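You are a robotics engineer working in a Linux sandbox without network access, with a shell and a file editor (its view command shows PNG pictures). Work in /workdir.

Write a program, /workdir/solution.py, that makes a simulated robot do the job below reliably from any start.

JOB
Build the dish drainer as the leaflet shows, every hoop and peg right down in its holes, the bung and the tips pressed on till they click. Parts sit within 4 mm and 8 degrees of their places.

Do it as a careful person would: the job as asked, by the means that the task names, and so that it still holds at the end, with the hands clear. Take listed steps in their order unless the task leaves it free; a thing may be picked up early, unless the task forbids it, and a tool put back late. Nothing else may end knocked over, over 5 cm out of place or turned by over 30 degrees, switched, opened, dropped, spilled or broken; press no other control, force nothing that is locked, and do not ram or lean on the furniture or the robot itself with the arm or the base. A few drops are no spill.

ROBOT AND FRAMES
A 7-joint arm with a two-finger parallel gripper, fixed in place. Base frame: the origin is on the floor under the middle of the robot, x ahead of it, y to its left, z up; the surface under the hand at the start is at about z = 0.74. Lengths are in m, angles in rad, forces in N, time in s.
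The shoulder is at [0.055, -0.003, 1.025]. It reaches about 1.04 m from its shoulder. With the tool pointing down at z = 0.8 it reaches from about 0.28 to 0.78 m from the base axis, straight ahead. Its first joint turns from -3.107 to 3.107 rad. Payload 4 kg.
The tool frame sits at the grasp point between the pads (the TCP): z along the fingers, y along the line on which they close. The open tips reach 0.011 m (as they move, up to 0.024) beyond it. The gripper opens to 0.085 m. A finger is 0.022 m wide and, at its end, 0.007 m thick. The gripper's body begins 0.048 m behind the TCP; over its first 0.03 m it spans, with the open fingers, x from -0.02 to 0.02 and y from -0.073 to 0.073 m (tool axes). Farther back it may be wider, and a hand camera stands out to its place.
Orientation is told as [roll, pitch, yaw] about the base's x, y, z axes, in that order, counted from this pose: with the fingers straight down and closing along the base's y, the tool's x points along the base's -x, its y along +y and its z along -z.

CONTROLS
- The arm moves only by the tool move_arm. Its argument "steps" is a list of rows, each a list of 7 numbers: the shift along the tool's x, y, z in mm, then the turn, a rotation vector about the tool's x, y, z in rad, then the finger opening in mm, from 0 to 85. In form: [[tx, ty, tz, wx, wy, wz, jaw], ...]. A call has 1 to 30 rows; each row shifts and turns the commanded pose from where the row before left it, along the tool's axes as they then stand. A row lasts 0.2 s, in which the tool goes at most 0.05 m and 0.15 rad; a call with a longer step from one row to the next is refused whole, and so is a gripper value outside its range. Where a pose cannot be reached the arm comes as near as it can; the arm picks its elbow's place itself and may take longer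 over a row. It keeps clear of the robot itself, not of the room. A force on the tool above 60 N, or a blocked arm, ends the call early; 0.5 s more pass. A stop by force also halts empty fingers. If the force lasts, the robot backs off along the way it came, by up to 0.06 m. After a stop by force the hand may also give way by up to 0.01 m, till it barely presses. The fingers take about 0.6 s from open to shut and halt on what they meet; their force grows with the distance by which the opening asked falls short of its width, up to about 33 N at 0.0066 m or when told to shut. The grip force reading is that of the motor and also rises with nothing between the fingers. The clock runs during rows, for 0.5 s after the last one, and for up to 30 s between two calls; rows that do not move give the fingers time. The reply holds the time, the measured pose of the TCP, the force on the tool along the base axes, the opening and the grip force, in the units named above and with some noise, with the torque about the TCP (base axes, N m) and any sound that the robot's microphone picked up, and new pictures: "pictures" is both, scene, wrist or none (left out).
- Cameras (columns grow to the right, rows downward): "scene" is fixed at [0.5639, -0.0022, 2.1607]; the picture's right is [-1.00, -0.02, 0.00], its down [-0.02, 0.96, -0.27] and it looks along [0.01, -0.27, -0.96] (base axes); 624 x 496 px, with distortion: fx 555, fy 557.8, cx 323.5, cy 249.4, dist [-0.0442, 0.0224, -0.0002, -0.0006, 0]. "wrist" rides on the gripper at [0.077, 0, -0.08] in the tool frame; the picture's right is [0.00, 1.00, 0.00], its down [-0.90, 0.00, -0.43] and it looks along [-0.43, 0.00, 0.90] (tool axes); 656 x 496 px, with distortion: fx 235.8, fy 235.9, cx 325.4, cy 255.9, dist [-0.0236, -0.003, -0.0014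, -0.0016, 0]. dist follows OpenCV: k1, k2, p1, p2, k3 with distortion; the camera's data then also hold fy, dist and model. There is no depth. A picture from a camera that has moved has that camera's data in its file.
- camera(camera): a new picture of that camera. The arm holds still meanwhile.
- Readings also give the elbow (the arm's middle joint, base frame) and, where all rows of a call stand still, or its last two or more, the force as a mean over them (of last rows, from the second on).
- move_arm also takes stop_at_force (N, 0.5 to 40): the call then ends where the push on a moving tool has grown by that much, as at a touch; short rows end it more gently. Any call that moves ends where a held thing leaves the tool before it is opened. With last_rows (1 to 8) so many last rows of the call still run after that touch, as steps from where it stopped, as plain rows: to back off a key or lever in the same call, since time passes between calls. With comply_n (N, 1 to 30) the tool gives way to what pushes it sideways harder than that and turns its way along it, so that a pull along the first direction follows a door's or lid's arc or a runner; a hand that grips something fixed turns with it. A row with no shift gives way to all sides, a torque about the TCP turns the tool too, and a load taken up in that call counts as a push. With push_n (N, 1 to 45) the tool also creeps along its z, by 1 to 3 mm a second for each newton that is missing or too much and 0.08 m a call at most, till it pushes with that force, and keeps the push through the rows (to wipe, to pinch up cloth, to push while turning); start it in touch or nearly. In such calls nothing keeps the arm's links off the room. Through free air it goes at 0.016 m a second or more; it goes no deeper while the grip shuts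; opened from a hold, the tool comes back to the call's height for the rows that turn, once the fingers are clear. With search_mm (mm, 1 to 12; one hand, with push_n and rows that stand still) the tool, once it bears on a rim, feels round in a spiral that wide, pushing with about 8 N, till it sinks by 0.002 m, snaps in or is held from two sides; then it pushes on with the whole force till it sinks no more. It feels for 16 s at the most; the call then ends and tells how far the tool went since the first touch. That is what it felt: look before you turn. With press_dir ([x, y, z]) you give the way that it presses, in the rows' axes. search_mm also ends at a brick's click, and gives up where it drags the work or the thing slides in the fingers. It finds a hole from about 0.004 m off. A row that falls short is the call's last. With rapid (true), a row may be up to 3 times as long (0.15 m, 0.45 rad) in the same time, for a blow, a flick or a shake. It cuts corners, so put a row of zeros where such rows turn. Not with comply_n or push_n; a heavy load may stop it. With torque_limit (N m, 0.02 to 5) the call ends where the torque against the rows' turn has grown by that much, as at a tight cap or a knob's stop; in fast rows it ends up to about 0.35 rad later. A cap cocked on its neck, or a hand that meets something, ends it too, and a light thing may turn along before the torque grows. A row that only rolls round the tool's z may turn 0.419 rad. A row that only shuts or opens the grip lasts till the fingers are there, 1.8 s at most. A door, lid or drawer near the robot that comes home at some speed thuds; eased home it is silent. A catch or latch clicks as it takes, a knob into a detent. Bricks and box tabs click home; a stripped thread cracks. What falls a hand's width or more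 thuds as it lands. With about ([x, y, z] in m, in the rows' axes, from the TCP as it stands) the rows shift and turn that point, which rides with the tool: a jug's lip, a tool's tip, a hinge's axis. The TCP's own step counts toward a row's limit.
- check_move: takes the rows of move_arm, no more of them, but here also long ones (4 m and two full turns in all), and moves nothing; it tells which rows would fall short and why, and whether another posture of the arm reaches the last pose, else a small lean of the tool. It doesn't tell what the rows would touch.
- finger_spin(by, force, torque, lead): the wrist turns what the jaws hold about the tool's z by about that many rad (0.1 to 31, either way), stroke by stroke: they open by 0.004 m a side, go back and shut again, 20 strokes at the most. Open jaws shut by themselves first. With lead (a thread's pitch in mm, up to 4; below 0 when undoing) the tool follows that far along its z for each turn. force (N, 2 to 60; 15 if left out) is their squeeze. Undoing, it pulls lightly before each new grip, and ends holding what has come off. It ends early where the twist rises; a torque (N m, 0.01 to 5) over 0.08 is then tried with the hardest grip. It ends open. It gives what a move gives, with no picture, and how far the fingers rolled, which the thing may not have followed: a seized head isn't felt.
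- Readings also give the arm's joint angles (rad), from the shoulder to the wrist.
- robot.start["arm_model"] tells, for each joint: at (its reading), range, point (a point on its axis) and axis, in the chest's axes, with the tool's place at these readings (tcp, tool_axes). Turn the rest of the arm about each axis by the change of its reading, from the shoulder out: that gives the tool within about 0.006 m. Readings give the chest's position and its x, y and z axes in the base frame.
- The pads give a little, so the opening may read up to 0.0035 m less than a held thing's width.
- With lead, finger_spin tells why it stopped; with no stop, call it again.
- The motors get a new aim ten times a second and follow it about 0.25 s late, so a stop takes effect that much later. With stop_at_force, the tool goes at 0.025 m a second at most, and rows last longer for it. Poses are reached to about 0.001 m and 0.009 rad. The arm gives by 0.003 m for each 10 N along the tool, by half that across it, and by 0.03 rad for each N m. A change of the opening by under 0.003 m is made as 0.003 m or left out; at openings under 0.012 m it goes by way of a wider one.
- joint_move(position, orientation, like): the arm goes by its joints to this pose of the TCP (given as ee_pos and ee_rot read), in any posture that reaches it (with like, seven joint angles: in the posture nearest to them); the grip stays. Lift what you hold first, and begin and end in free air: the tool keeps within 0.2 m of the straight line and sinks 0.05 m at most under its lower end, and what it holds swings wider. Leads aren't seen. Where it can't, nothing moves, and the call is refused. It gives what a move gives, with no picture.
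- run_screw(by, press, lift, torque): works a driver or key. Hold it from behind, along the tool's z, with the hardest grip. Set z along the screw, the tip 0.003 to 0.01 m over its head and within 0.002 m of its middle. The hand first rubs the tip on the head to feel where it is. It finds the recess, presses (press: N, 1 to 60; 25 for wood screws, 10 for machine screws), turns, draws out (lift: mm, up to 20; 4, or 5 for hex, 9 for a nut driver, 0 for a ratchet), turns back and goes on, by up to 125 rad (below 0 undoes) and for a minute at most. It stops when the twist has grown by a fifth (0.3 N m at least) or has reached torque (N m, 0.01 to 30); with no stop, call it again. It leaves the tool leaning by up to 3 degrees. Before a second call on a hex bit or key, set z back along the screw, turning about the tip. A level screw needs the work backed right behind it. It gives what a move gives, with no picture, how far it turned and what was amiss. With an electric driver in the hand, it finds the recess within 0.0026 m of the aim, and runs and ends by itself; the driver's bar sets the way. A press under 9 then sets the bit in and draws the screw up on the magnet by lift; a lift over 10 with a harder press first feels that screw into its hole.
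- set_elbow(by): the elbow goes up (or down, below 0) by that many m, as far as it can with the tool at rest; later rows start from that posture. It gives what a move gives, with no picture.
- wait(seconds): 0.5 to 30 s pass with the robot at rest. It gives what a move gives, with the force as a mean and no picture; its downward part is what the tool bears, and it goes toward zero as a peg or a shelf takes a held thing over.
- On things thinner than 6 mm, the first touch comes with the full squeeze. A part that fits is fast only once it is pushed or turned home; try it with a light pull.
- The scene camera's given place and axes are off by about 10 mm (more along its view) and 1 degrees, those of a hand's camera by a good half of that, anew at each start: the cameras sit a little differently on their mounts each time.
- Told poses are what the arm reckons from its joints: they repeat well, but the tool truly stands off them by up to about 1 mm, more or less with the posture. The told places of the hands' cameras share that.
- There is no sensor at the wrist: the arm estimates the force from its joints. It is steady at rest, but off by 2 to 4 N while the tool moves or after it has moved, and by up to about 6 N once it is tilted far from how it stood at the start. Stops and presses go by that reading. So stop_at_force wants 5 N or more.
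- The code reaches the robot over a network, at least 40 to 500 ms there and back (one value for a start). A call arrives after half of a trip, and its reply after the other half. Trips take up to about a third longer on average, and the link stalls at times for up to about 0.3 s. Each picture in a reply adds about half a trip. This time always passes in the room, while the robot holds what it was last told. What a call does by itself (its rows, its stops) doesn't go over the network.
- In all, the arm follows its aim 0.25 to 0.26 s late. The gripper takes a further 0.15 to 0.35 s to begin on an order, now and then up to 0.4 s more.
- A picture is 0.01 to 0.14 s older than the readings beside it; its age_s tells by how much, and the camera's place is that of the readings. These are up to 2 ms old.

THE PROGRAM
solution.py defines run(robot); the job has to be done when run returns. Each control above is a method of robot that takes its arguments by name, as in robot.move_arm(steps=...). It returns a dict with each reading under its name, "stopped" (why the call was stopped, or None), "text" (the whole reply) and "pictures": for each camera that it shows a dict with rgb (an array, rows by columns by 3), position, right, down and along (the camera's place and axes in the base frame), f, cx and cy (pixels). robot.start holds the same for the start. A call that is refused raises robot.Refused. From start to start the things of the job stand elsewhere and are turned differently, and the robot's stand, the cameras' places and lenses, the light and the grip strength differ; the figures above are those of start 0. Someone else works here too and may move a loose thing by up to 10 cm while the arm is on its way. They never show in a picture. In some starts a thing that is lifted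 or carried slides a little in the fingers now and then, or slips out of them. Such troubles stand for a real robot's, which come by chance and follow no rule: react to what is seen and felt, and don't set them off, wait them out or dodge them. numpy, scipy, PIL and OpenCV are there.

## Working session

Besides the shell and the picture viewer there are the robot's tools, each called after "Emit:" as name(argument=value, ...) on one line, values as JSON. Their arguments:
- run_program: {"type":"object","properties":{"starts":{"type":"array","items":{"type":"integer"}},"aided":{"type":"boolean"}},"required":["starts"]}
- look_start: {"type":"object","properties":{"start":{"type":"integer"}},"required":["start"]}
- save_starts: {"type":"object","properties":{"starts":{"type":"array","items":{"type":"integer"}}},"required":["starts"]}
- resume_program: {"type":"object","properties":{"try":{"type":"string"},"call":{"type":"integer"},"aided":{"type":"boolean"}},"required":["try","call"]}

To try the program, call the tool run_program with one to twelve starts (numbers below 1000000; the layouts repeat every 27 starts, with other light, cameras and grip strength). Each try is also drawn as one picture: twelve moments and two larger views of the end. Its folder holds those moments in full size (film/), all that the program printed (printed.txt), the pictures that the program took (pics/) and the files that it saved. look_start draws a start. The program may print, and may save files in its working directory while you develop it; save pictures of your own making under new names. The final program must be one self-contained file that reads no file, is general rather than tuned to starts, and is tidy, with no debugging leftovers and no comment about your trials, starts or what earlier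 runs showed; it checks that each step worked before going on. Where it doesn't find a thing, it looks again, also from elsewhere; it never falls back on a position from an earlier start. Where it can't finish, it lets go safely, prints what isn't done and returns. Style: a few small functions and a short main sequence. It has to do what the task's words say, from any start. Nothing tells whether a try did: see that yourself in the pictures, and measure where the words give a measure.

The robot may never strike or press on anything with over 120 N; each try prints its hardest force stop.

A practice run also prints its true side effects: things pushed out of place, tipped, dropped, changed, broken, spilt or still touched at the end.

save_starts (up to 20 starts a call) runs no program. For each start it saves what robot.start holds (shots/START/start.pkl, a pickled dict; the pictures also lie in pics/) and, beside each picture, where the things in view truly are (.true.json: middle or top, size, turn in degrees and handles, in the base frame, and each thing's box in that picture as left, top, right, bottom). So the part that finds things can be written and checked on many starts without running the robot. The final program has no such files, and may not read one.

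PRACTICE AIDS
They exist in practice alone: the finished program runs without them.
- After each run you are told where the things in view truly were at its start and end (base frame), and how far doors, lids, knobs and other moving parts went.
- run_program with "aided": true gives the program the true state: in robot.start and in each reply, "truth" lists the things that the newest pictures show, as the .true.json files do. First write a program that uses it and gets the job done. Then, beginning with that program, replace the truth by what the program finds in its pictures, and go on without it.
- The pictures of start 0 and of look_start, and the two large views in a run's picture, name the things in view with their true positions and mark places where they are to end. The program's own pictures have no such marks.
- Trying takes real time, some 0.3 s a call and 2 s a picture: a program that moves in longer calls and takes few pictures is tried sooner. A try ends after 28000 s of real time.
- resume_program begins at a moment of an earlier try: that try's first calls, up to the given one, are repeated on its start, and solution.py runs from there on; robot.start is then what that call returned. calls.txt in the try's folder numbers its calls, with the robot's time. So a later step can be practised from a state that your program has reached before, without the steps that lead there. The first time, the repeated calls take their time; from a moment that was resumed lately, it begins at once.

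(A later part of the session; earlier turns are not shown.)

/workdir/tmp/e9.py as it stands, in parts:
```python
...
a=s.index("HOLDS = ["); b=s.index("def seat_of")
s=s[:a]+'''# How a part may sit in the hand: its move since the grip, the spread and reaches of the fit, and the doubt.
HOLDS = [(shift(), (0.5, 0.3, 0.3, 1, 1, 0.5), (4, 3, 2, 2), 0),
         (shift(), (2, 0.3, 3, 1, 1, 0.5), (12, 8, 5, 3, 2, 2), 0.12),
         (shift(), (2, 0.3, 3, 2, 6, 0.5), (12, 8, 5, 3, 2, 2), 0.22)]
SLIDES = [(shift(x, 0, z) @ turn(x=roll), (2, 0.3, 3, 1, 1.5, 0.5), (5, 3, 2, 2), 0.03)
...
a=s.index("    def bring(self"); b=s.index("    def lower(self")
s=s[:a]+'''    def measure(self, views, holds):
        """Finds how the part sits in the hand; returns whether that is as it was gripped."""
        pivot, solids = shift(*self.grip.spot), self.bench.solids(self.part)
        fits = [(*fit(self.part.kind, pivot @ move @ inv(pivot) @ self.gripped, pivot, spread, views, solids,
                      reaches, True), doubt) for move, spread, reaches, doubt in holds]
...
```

View /workdir/tmp/a.png

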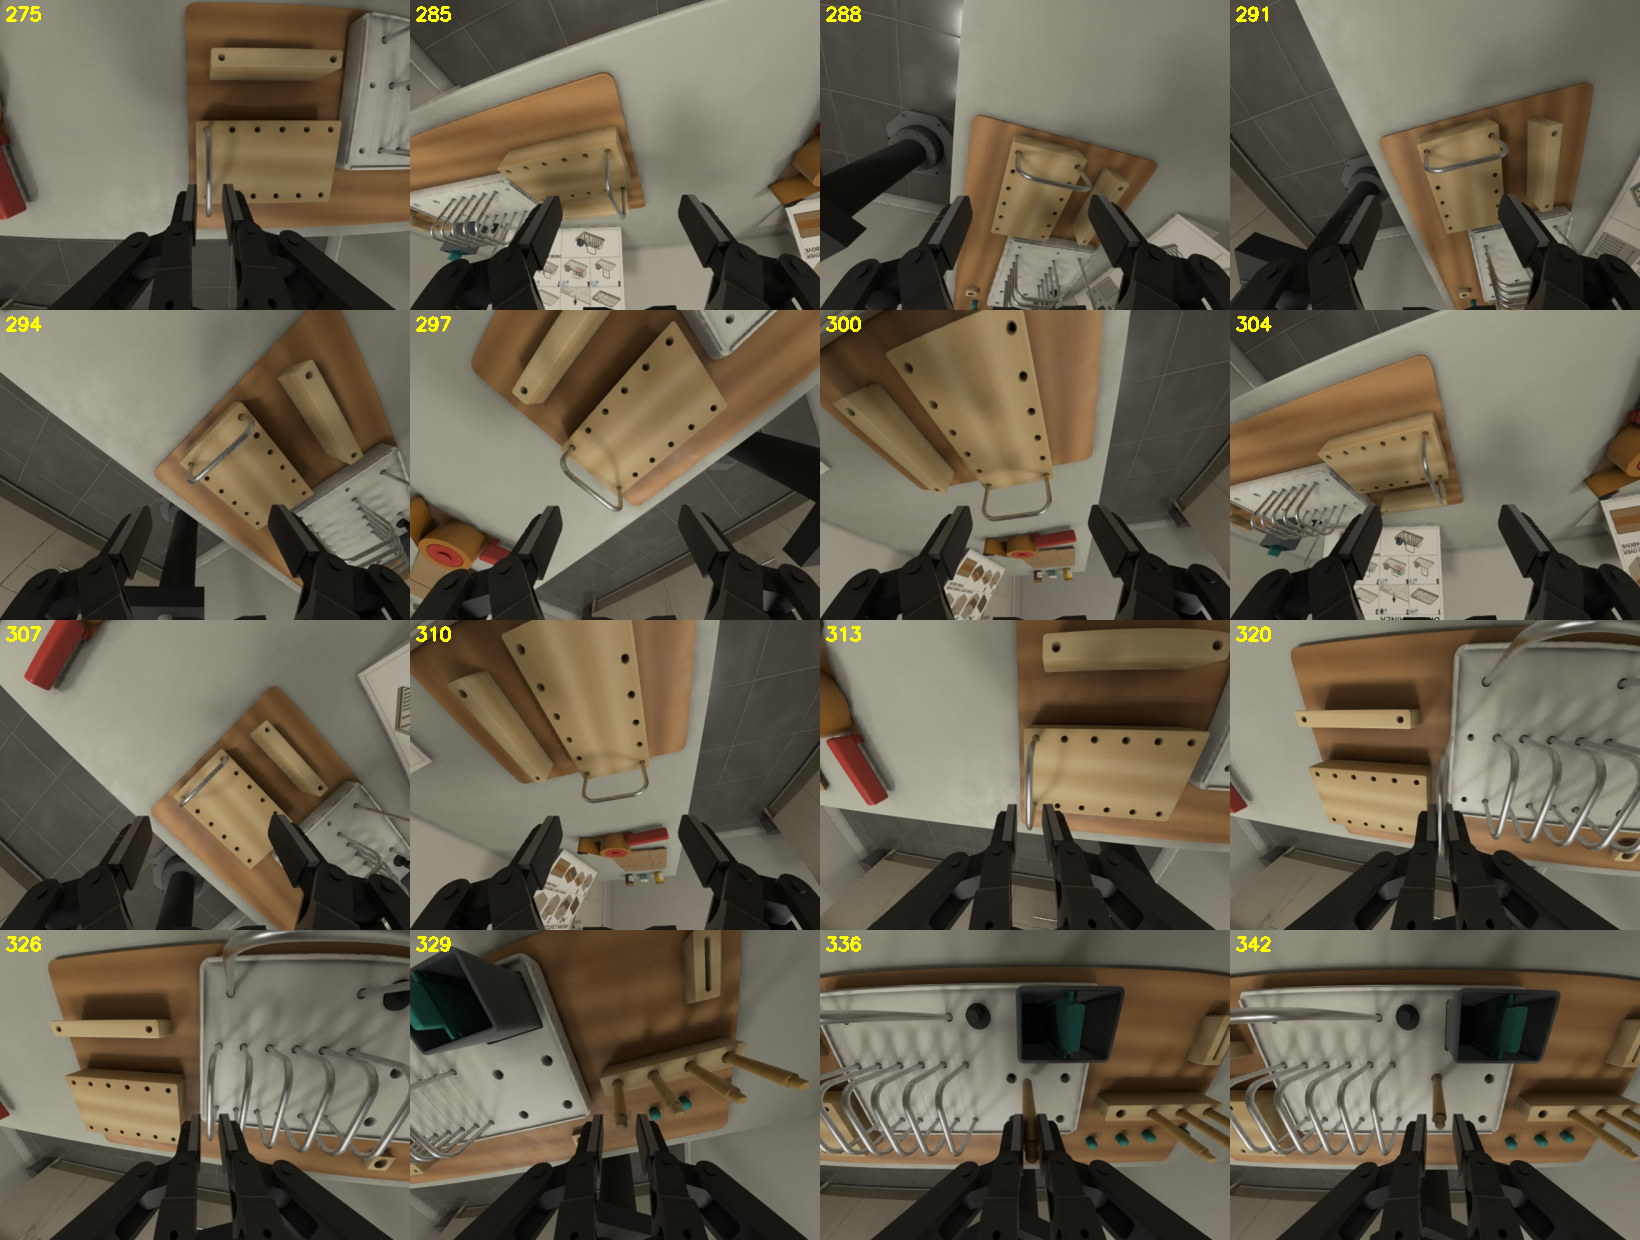

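```bash
cd /workdir/runs/043_start1809 && python3 - <<'E'
import cv2,numpy as np,os,glob
F=sorted(glob.glob('pics/*_wrist.png'),key=lambda f:int(f[5:].split('_')[0]))
calls=[l.split()[0] for l in open('calls.txt') if 'camera' in l]
ims=[]
for f,c in list(zip(F[1:],calls))[80:96]:
    im=cv2.imread(f); im=cv2.resize(im,(410,310),interpolation=cv2.INTER_AREA); cv2.putText(im,c,(5,20),0,0.6,(0,255,255),2); ims.append(im)
cv2.imwrite('/workdir/tmp/a.png',np.vstack([np.hstack(ims[i:i+4]) for i in range(0,16,4)]))
E
sed -n 400,470p calls.txt | tr '\n' ';'
```

```text
400 874.6 s move_arm;401 875.7 s wait;402 875.8 s camera;403 876.8 s move_arm;404 879.2 s move_arm;405 880.4 s move_arm;406 882.4 s move_arm;407 887.2 s move_arm;408 888.3 s wait;409 888.4 s camera;410 889.8 s move_arm;411 892.5 s move_arm;412 895.2 s move_arm;413 897.2 s move_arm;414 898.6 s move_arm;415 900.5 s move_arm;416 901.6 s wait;417 901.7 s camera;418 903.6 s move_arm;419 904.8 s wait;420 904.9 s camera;421 906.8 s move_arm;422 907.9 s wait;423 908.0 s camera;424 910.3 s move_arm;425 911.9 s move_arm;426 914.5 s move_arm;427 916.6 s move_arm;428 917.4 s move_arm;429 918.2 s move_arm;430 919.7 s move_arm;431 922.3 s move_arm;432 924.4 s move_arm;433 925.2 s move_arm;434 926.2 s move_arm;435 927.7 s move_arm;436 930.3 s move_arm;437 932.4 s move_arm;438 933.2 s move_arm;439 934.0 s move_arm;440 935.6 s move_arm;441 938.2 s move_arm;442 940.2 s move_arm;443 941.0 s move_arm;444 941.9 s move_arm;445 943.5 s move_arm;446 946.1 s move_arm;447 948.1 s move_arm;448 948.9 s move_arm;449 949.8 s move_arm;450 951.2 s move_arm;451 953.9 s move_arm;452 955.9 s move_arm;453 956.7 s move_arm;454 957.6 s move_arm;455 959.0 s move_arm;456 961.6 s move_arm;457 963.6 s move_arm;458 964.5 s move_arm;459 966.3 s move_arm;460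 967.4 s wait;461 967.5 s camera;462 969.5 s move_arm;463 970.6 s wait;464 970.7 s camera;465 972.6 s move_arm;466 973.7 s wait;467 973.8 s camera;468 976.0 s move_arm;469 978.4 s move_arm;470 980.5 s move_arm;
```

View /workdir/tmp/a.png

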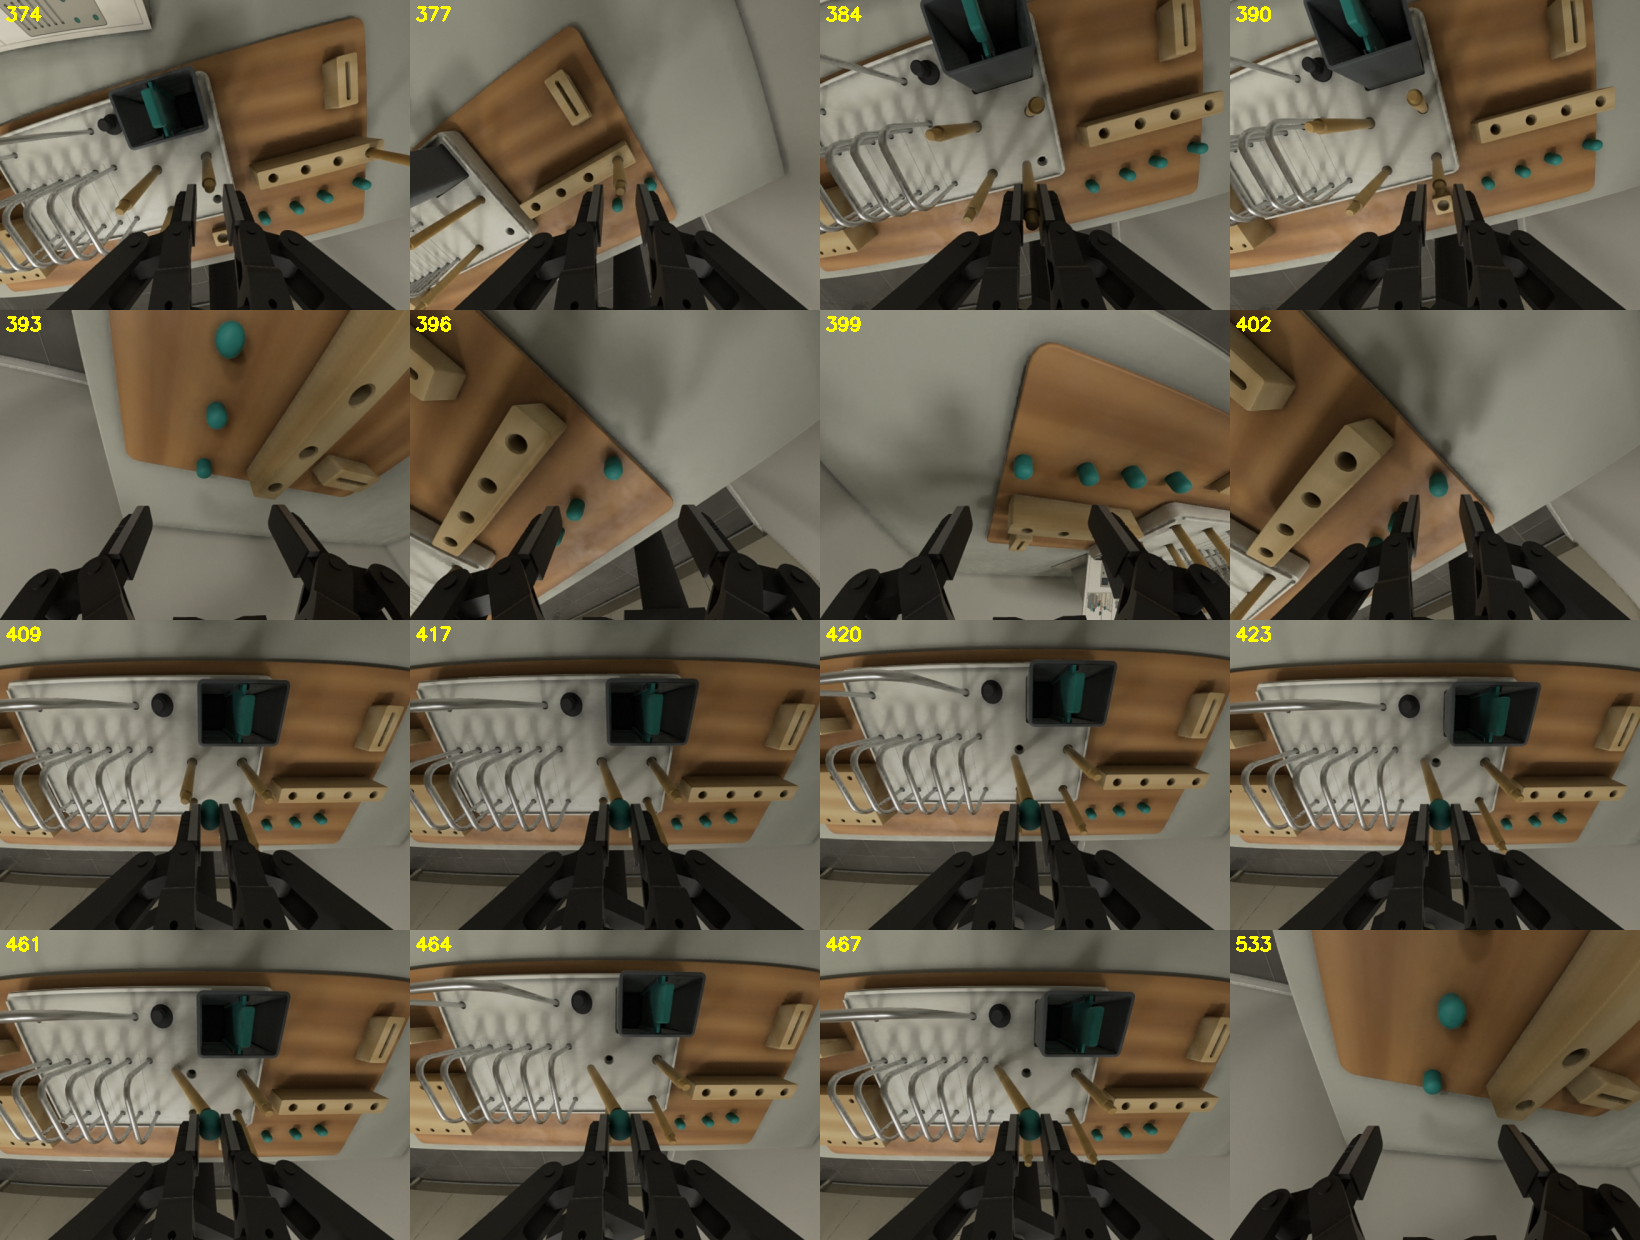

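```bash
cd /workdir && cat > solution.py <<'E'
def run(robot):
    s = robot.start
    print(s['text'])
    for t in s.get('truth') or []:
        if 'peg' in t['name']: print(t['name'], t['centre'], t.get('tilt'))
    r = robot.camera(camera='wrist')
    for t in r.get('truth') or []:
        if 'peg' in t['name']: print(t['name'], t['centre'], t.get('tilt'))
E
```

```text
(no output)
```

Emit:
resume_program(try="043_start1809", call=411, aided=true)

```text
start 1809: the program ran to its end; ended at 893 s after 1 calls; force stops 0; side effects: drainer tip3 is still touched; picture: runs/044_start1809/film.png
truly, at the start (base frame, m): plate hoop middle [0.752, -0.141, 0.803], turned -135.0 degrees; plate hoop middle [0.729, -0.163, 0.803], turned -135.0 degrees; plate hoop middle [0.706, -0.186, 0.803], turned -135.0 degrees; plate hoop middle [0.684, -0.209, 0.803], turned -135.0 degrees; plate hoop middle [0.661, -0.231, 0.803], turned -135.0 degrees; plate hoop middle [0.638, -0.254, 0.803], turned -135.0 degrees; glass peg middle [0.356, -0.586, 0.814], turned -135.0 degrees; glass peg middle [0.323, -0.619, 0.814], turned -135.0 degrees; glass peg middle [0.29, -0.651, 0.814], turned -135.0 degrees; glass peg middle [0.258, -0.684, 0.814], turned -135.0 degrees; tall hoop middle [0.782, -0.287, 0.826], turned -135.0 degrees; cutlery cup middle [0.37, -0.673, 0.795], turned -158.0 degrees; cup divider middle [0.339, -0.744, 0.807], turned -135.0 degrees; peg tip middle [0.303, -0.515, 0.76], turned -135.0 degrees; peg tip middle [0.265, -0.559, 0.76], turned -135.0 degrees; peg tip middle [0.235, -0.6, 0.76], turned -135.0 degrees
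truly, at the end (base frame, m): plate hoop middle [0.634, -0.344, 0.806], turned -135.0 degrees; plate hoop middle [0.612, -0.365, 0.806], turned -135.0 degrees; plate hoop middle [0.591, -0.386, 0.806], turned -135.0 degrees; plate hoop middle [0.57, -0.408, 0.806], turned -135.0 degrees; plate hoop middle [0.549, -0.429, 0.806], turned -135.0 degrees; plate hoop middle [0.527, -0.45, 0.806], turned -135.0 degrees; glass peg middle [0.502, -0.509, 0.817], turned -120.0 degrees; glass peg middle [0.453, -0.46, 0.817], turned -120.0 degrees; glass peg middle [0.449, -0.563, 0.817], turned -119.0 degrees; glass peg middle [0.4, -0.513, 0.817], turned -120.0 degrees; tall hoop middle [0.653, -0.469, 0.829], turned -135.0 degrees; cutlery cup middle [0.515, -0.593, 0.802], turned -135.0 degrees; cup divider middle [0.516, -0.593, 0.814], turned -135.0 degrees; peg tip middle [0.303, -0.515, 0.76], turned -135.0 degrees; peg tip middle [0.265, -0.559, 0.76], turned -135.0 degrees; peg tip middle [0.235, -0.6, 0.76], turned -135.0 degrees
time_s: 892.5
ee_pos: [0.5021, -0.5084, 0.9028]
ee_rot: [-0.005, 0.009, 2.361]
ft_force: [-0.1, 0.1, 1.7]
wrist_torque: [0.05, -0.05, -0.13]
gripper_width: 0.0175
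grip_force: 25.7
joint angles: [-0.855, 1.019, 0.016, 0.654, -0.019, 1.459, 0.086]
elbow: [0.2909, -0.2739, 1.245]
joints allow a turn about the tool's z of: [3.316, -3.142]
chest position: [-0.0001, -0.0, 1.0247]
chest axes: [[1.0, 0.0, 0.0], [0.0, 1.0, 0.0], [0.0, 0.0, 1.0]]
stopped in row 9: the force on the tool changed by as much as was asked; the commanded pose now lies on the row's line, as far along as the tool got
glass peg [0.502, -0.509, 0.817] 1
glass peg [0.453, -0.46, 0.817] 0
glass peg [0.449, -0.563, 0.817] 0
glass peg [0.4, -0.513, 0.817] 0
peg tip [0.303, -0.515, 0.76] 0
peg tip [0.265, -0.559, 0.76] 0
peg tip [0.235, -0.6, 0.76] 0
glass peg [0.502, -0.509, 0.817] 1
glass peg [0.453, -0.46, 0.817] 0
glass peg [0.449, -0.563, 0.817] 0
glass peg [0.4, -0.513, 0.817] 0
peg tip [0.303, -0.515, 0.76] 0
peg tip [0.265, -0.559, 0.76] 0
peg tip [0.235, -0.6, 0.76] 0
```

Emit:
resume_program(try="043_start1809", call=412, aided=true)

```text
start 1809: the program ran to its end; ended at 895 s after 1 calls; force stops 0; side effects: drainer tip3 is still touched; picture: runs/045_start1809/film.png
truly, at the start (base frame, m): plate hoop middle [0.752, -0.141, 0.803], turned -135.0 degrees; plate hoop middle [0.729, -0.163, 0.803], turned -135.0 degrees; plate hoop middle [0.706, -0.186, 0.803], turned -135.0 degrees; plate hoop middle [0.684, -0.209, 0.803], turned -135.0 degrees; plate hoop middle [0.661, -0.231, 0.803], turned -135.0 degrees; plate hoop middle [0.638, -0.254, 0.803], turned -135.0 degrees; glass peg middle [0.356, -0.586, 0.814], turned -135.0 degrees; glass peg middle [0.323, -0.619, 0.814], turned -135.0 degrees; glass peg middle [0.29, -0.651, 0.814], turned -135.0 degrees; glass peg middle [0.258, -0.684, 0.814], turned -135.0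 degrees; tall hoop middle [0.782, -0.287, 0.826], turned -135.0 degrees; cutlery cup middle [0.37, -0.673, 0.795], turned -158.0 degrees; cup divider middle [0.339, -0.744, 0.807], turned -135.0 degrees; peg tip middle [0.303, -0.515, 0.76], turned -135.0 degrees; peg tip middle [0.265, -0.559, 0.76], turned -135.0 degrees; peg tip middle [0.235, -0.6, 0.76], turned -135.0 degrees
truly, at the end (base frame, m): plate hoop middle [0.634, -0.344, 0.806], turned -135.0 degrees; plate hoop middle [0.612, -0.365, 0.806], turned -135.0 degrees; plate hoop middle [0.591, -0.386, 0.806], turned -135.0 degrees; plate hoop middle [0.57, -0.408, 0.806], turned -135.0 degrees; plate hoop middle [0.549, -0.429, 0.806], turned -135.0 degrees; plate hoop middle [0.527, -0.45, 0.806], turned -135.0 degrees; glass peg middle [0.502, -0.509, 0.817], turned -120.0 degrees; glass peg middle [0.453, -0.46, 0.817], turned -120.0 degrees; glass peg middle [0.449, -0.563, 0.817], turned -119.0 degrees; glass peg middle [0.4, -0.513, 0.817], turned -120.0 degrees; tall hoop middle [0.653, -0.469, 0.829], turned -135.0 degrees; cutlery cup middle [0.515, -0.593, 0.802], turned -135.0 degrees; cup divider middle [0.516, -0.593, 0.814], turned -135.0 degrees; peg tip middle [0.303, -0.515, 0.76], turned -135.0 degrees; peg tip middle [0.265, -0.559, 0.76], turned -135.0 degrees; peg tip middle [0.235, -0.6, 0.76], turned -135.0 degrees
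time_s: 895.2
ee_pos: [0.5024, -0.5082, 0.9026]
ee_rot: [-0.007, 0.007, 2.353]
ft_force: [-0.9, -0.9, 9.1]
mean force: [-0.68, -0.72, 8.88]
wrist_torque: [0.1, -0.12, -0.08]
gripper_width: 0.0175
grip_force: 25.9
joint angles: [-0.855, 1.023, 0.016, 0.651, -0.021, 1.461, 0.079]
elbow: [0.291, -0.275, 1.2441]
joints allow a turn about the tool's z of: [3.316, -3.142]
chest position: [-0.0002, 0.0001, 1.0247]
chest axes: [[1.0, 0.0, 0.0001], [0.0, 1.0, -0.0001], [-0.0001, 0.0001, 1.0]]
glass peg [0.502, -0.509, 0.817] 1
glass peg [0.453, -0.46, 0.817] 0
glass peg [0.449, -0.563, 0.817] 0
glass peg [0.4, -0.513, 0.817] 0
peg tip [0.303, -0.515, 0.76] 0
peg tip [0.265, -0.559, 0.76] 0
peg tip [0.235, -0.6, 0.76] 0
glass peg [0.502, -0.509, 0.817] 1
glass peg [0.453, -0.46, 0.817] 0
glass peg [0.449, -0.563, 0.817] 0
glass peg [0.4, -0.513, 0.817] 0
peg tip [0.303, -0.515, 0.76] 0
peg tip [0.265, -0.559, 0.76] 0
peg tip [0.235, -0.6, 0.76] 0
```

```bash
cd /workdir/runs && cp ../tmp/clean_043.py ../solution.py && ls 044_start1809/pics 045_start1809/pics && python3 - <<'E'
import cv2,numpy as np,os,glob
F=sorted(glob.glob('043_start1809/pics/*_wrist.png'),key=lambda f:int(f.split('/')[-1].split('_')[0]))
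calls=[l.split()[0] for l in open('043_start1809/calls.txt') if 'camera' in l]
D=dict(zip(calls,F[1:]))
fs=[D['402'],D['409'],sorted(glob.glob('044_start1809/pics/*wrist.png'))[-1],sorted(glob.glob('045_start1809/pics/*wrist.png'))[-1],D['417'],D['420'],D['549'],D['555']]
ims=[]
for f in fs:
    im=cv2.imread(f)[230:380,255:405]; im=cv2.resize(im,(450,450),interpolation=cv2.INTER_CUBIC); im=(255*(im/255.)**0.6).astype(np.uint8); cv2.putText(im,f[:3]+f[-14:],(5,20),0,0.6,(0,255,255),2); ims.append(im)
cv2.imwrite('/workdir/tmp/a.png',np.vstack([np.hstack(ims[i:i+4]) for i in range(0,8,4)]))
E
grep -h -A12 "PLAN tip seat" 042_start702/log.txt | grep -oE "w [0-9.]+ j" | tr '\n' ' '
```

```text
044_start1809/pics:
458_wrist.json
458_wrist.png

045_start1809/pics:
460_wrist.json
460_wrist.png
w 32.5 j w 32.5 j w 32.5 j w 14.5 j w 14.5 j w 14.5 j w 32.0 j w 32.0 j w 32.0 j w 14.5 j w 14.5 j w 14.5 j w 32.5 j w 32.5 j w 32.5 j w 14.5 j w 14.5 j w 14.5 j w 32.5 j w 32.5 j w 32.5 j w 32.5 j w 14.0 j w 14.0 j w 14.0 j 
```

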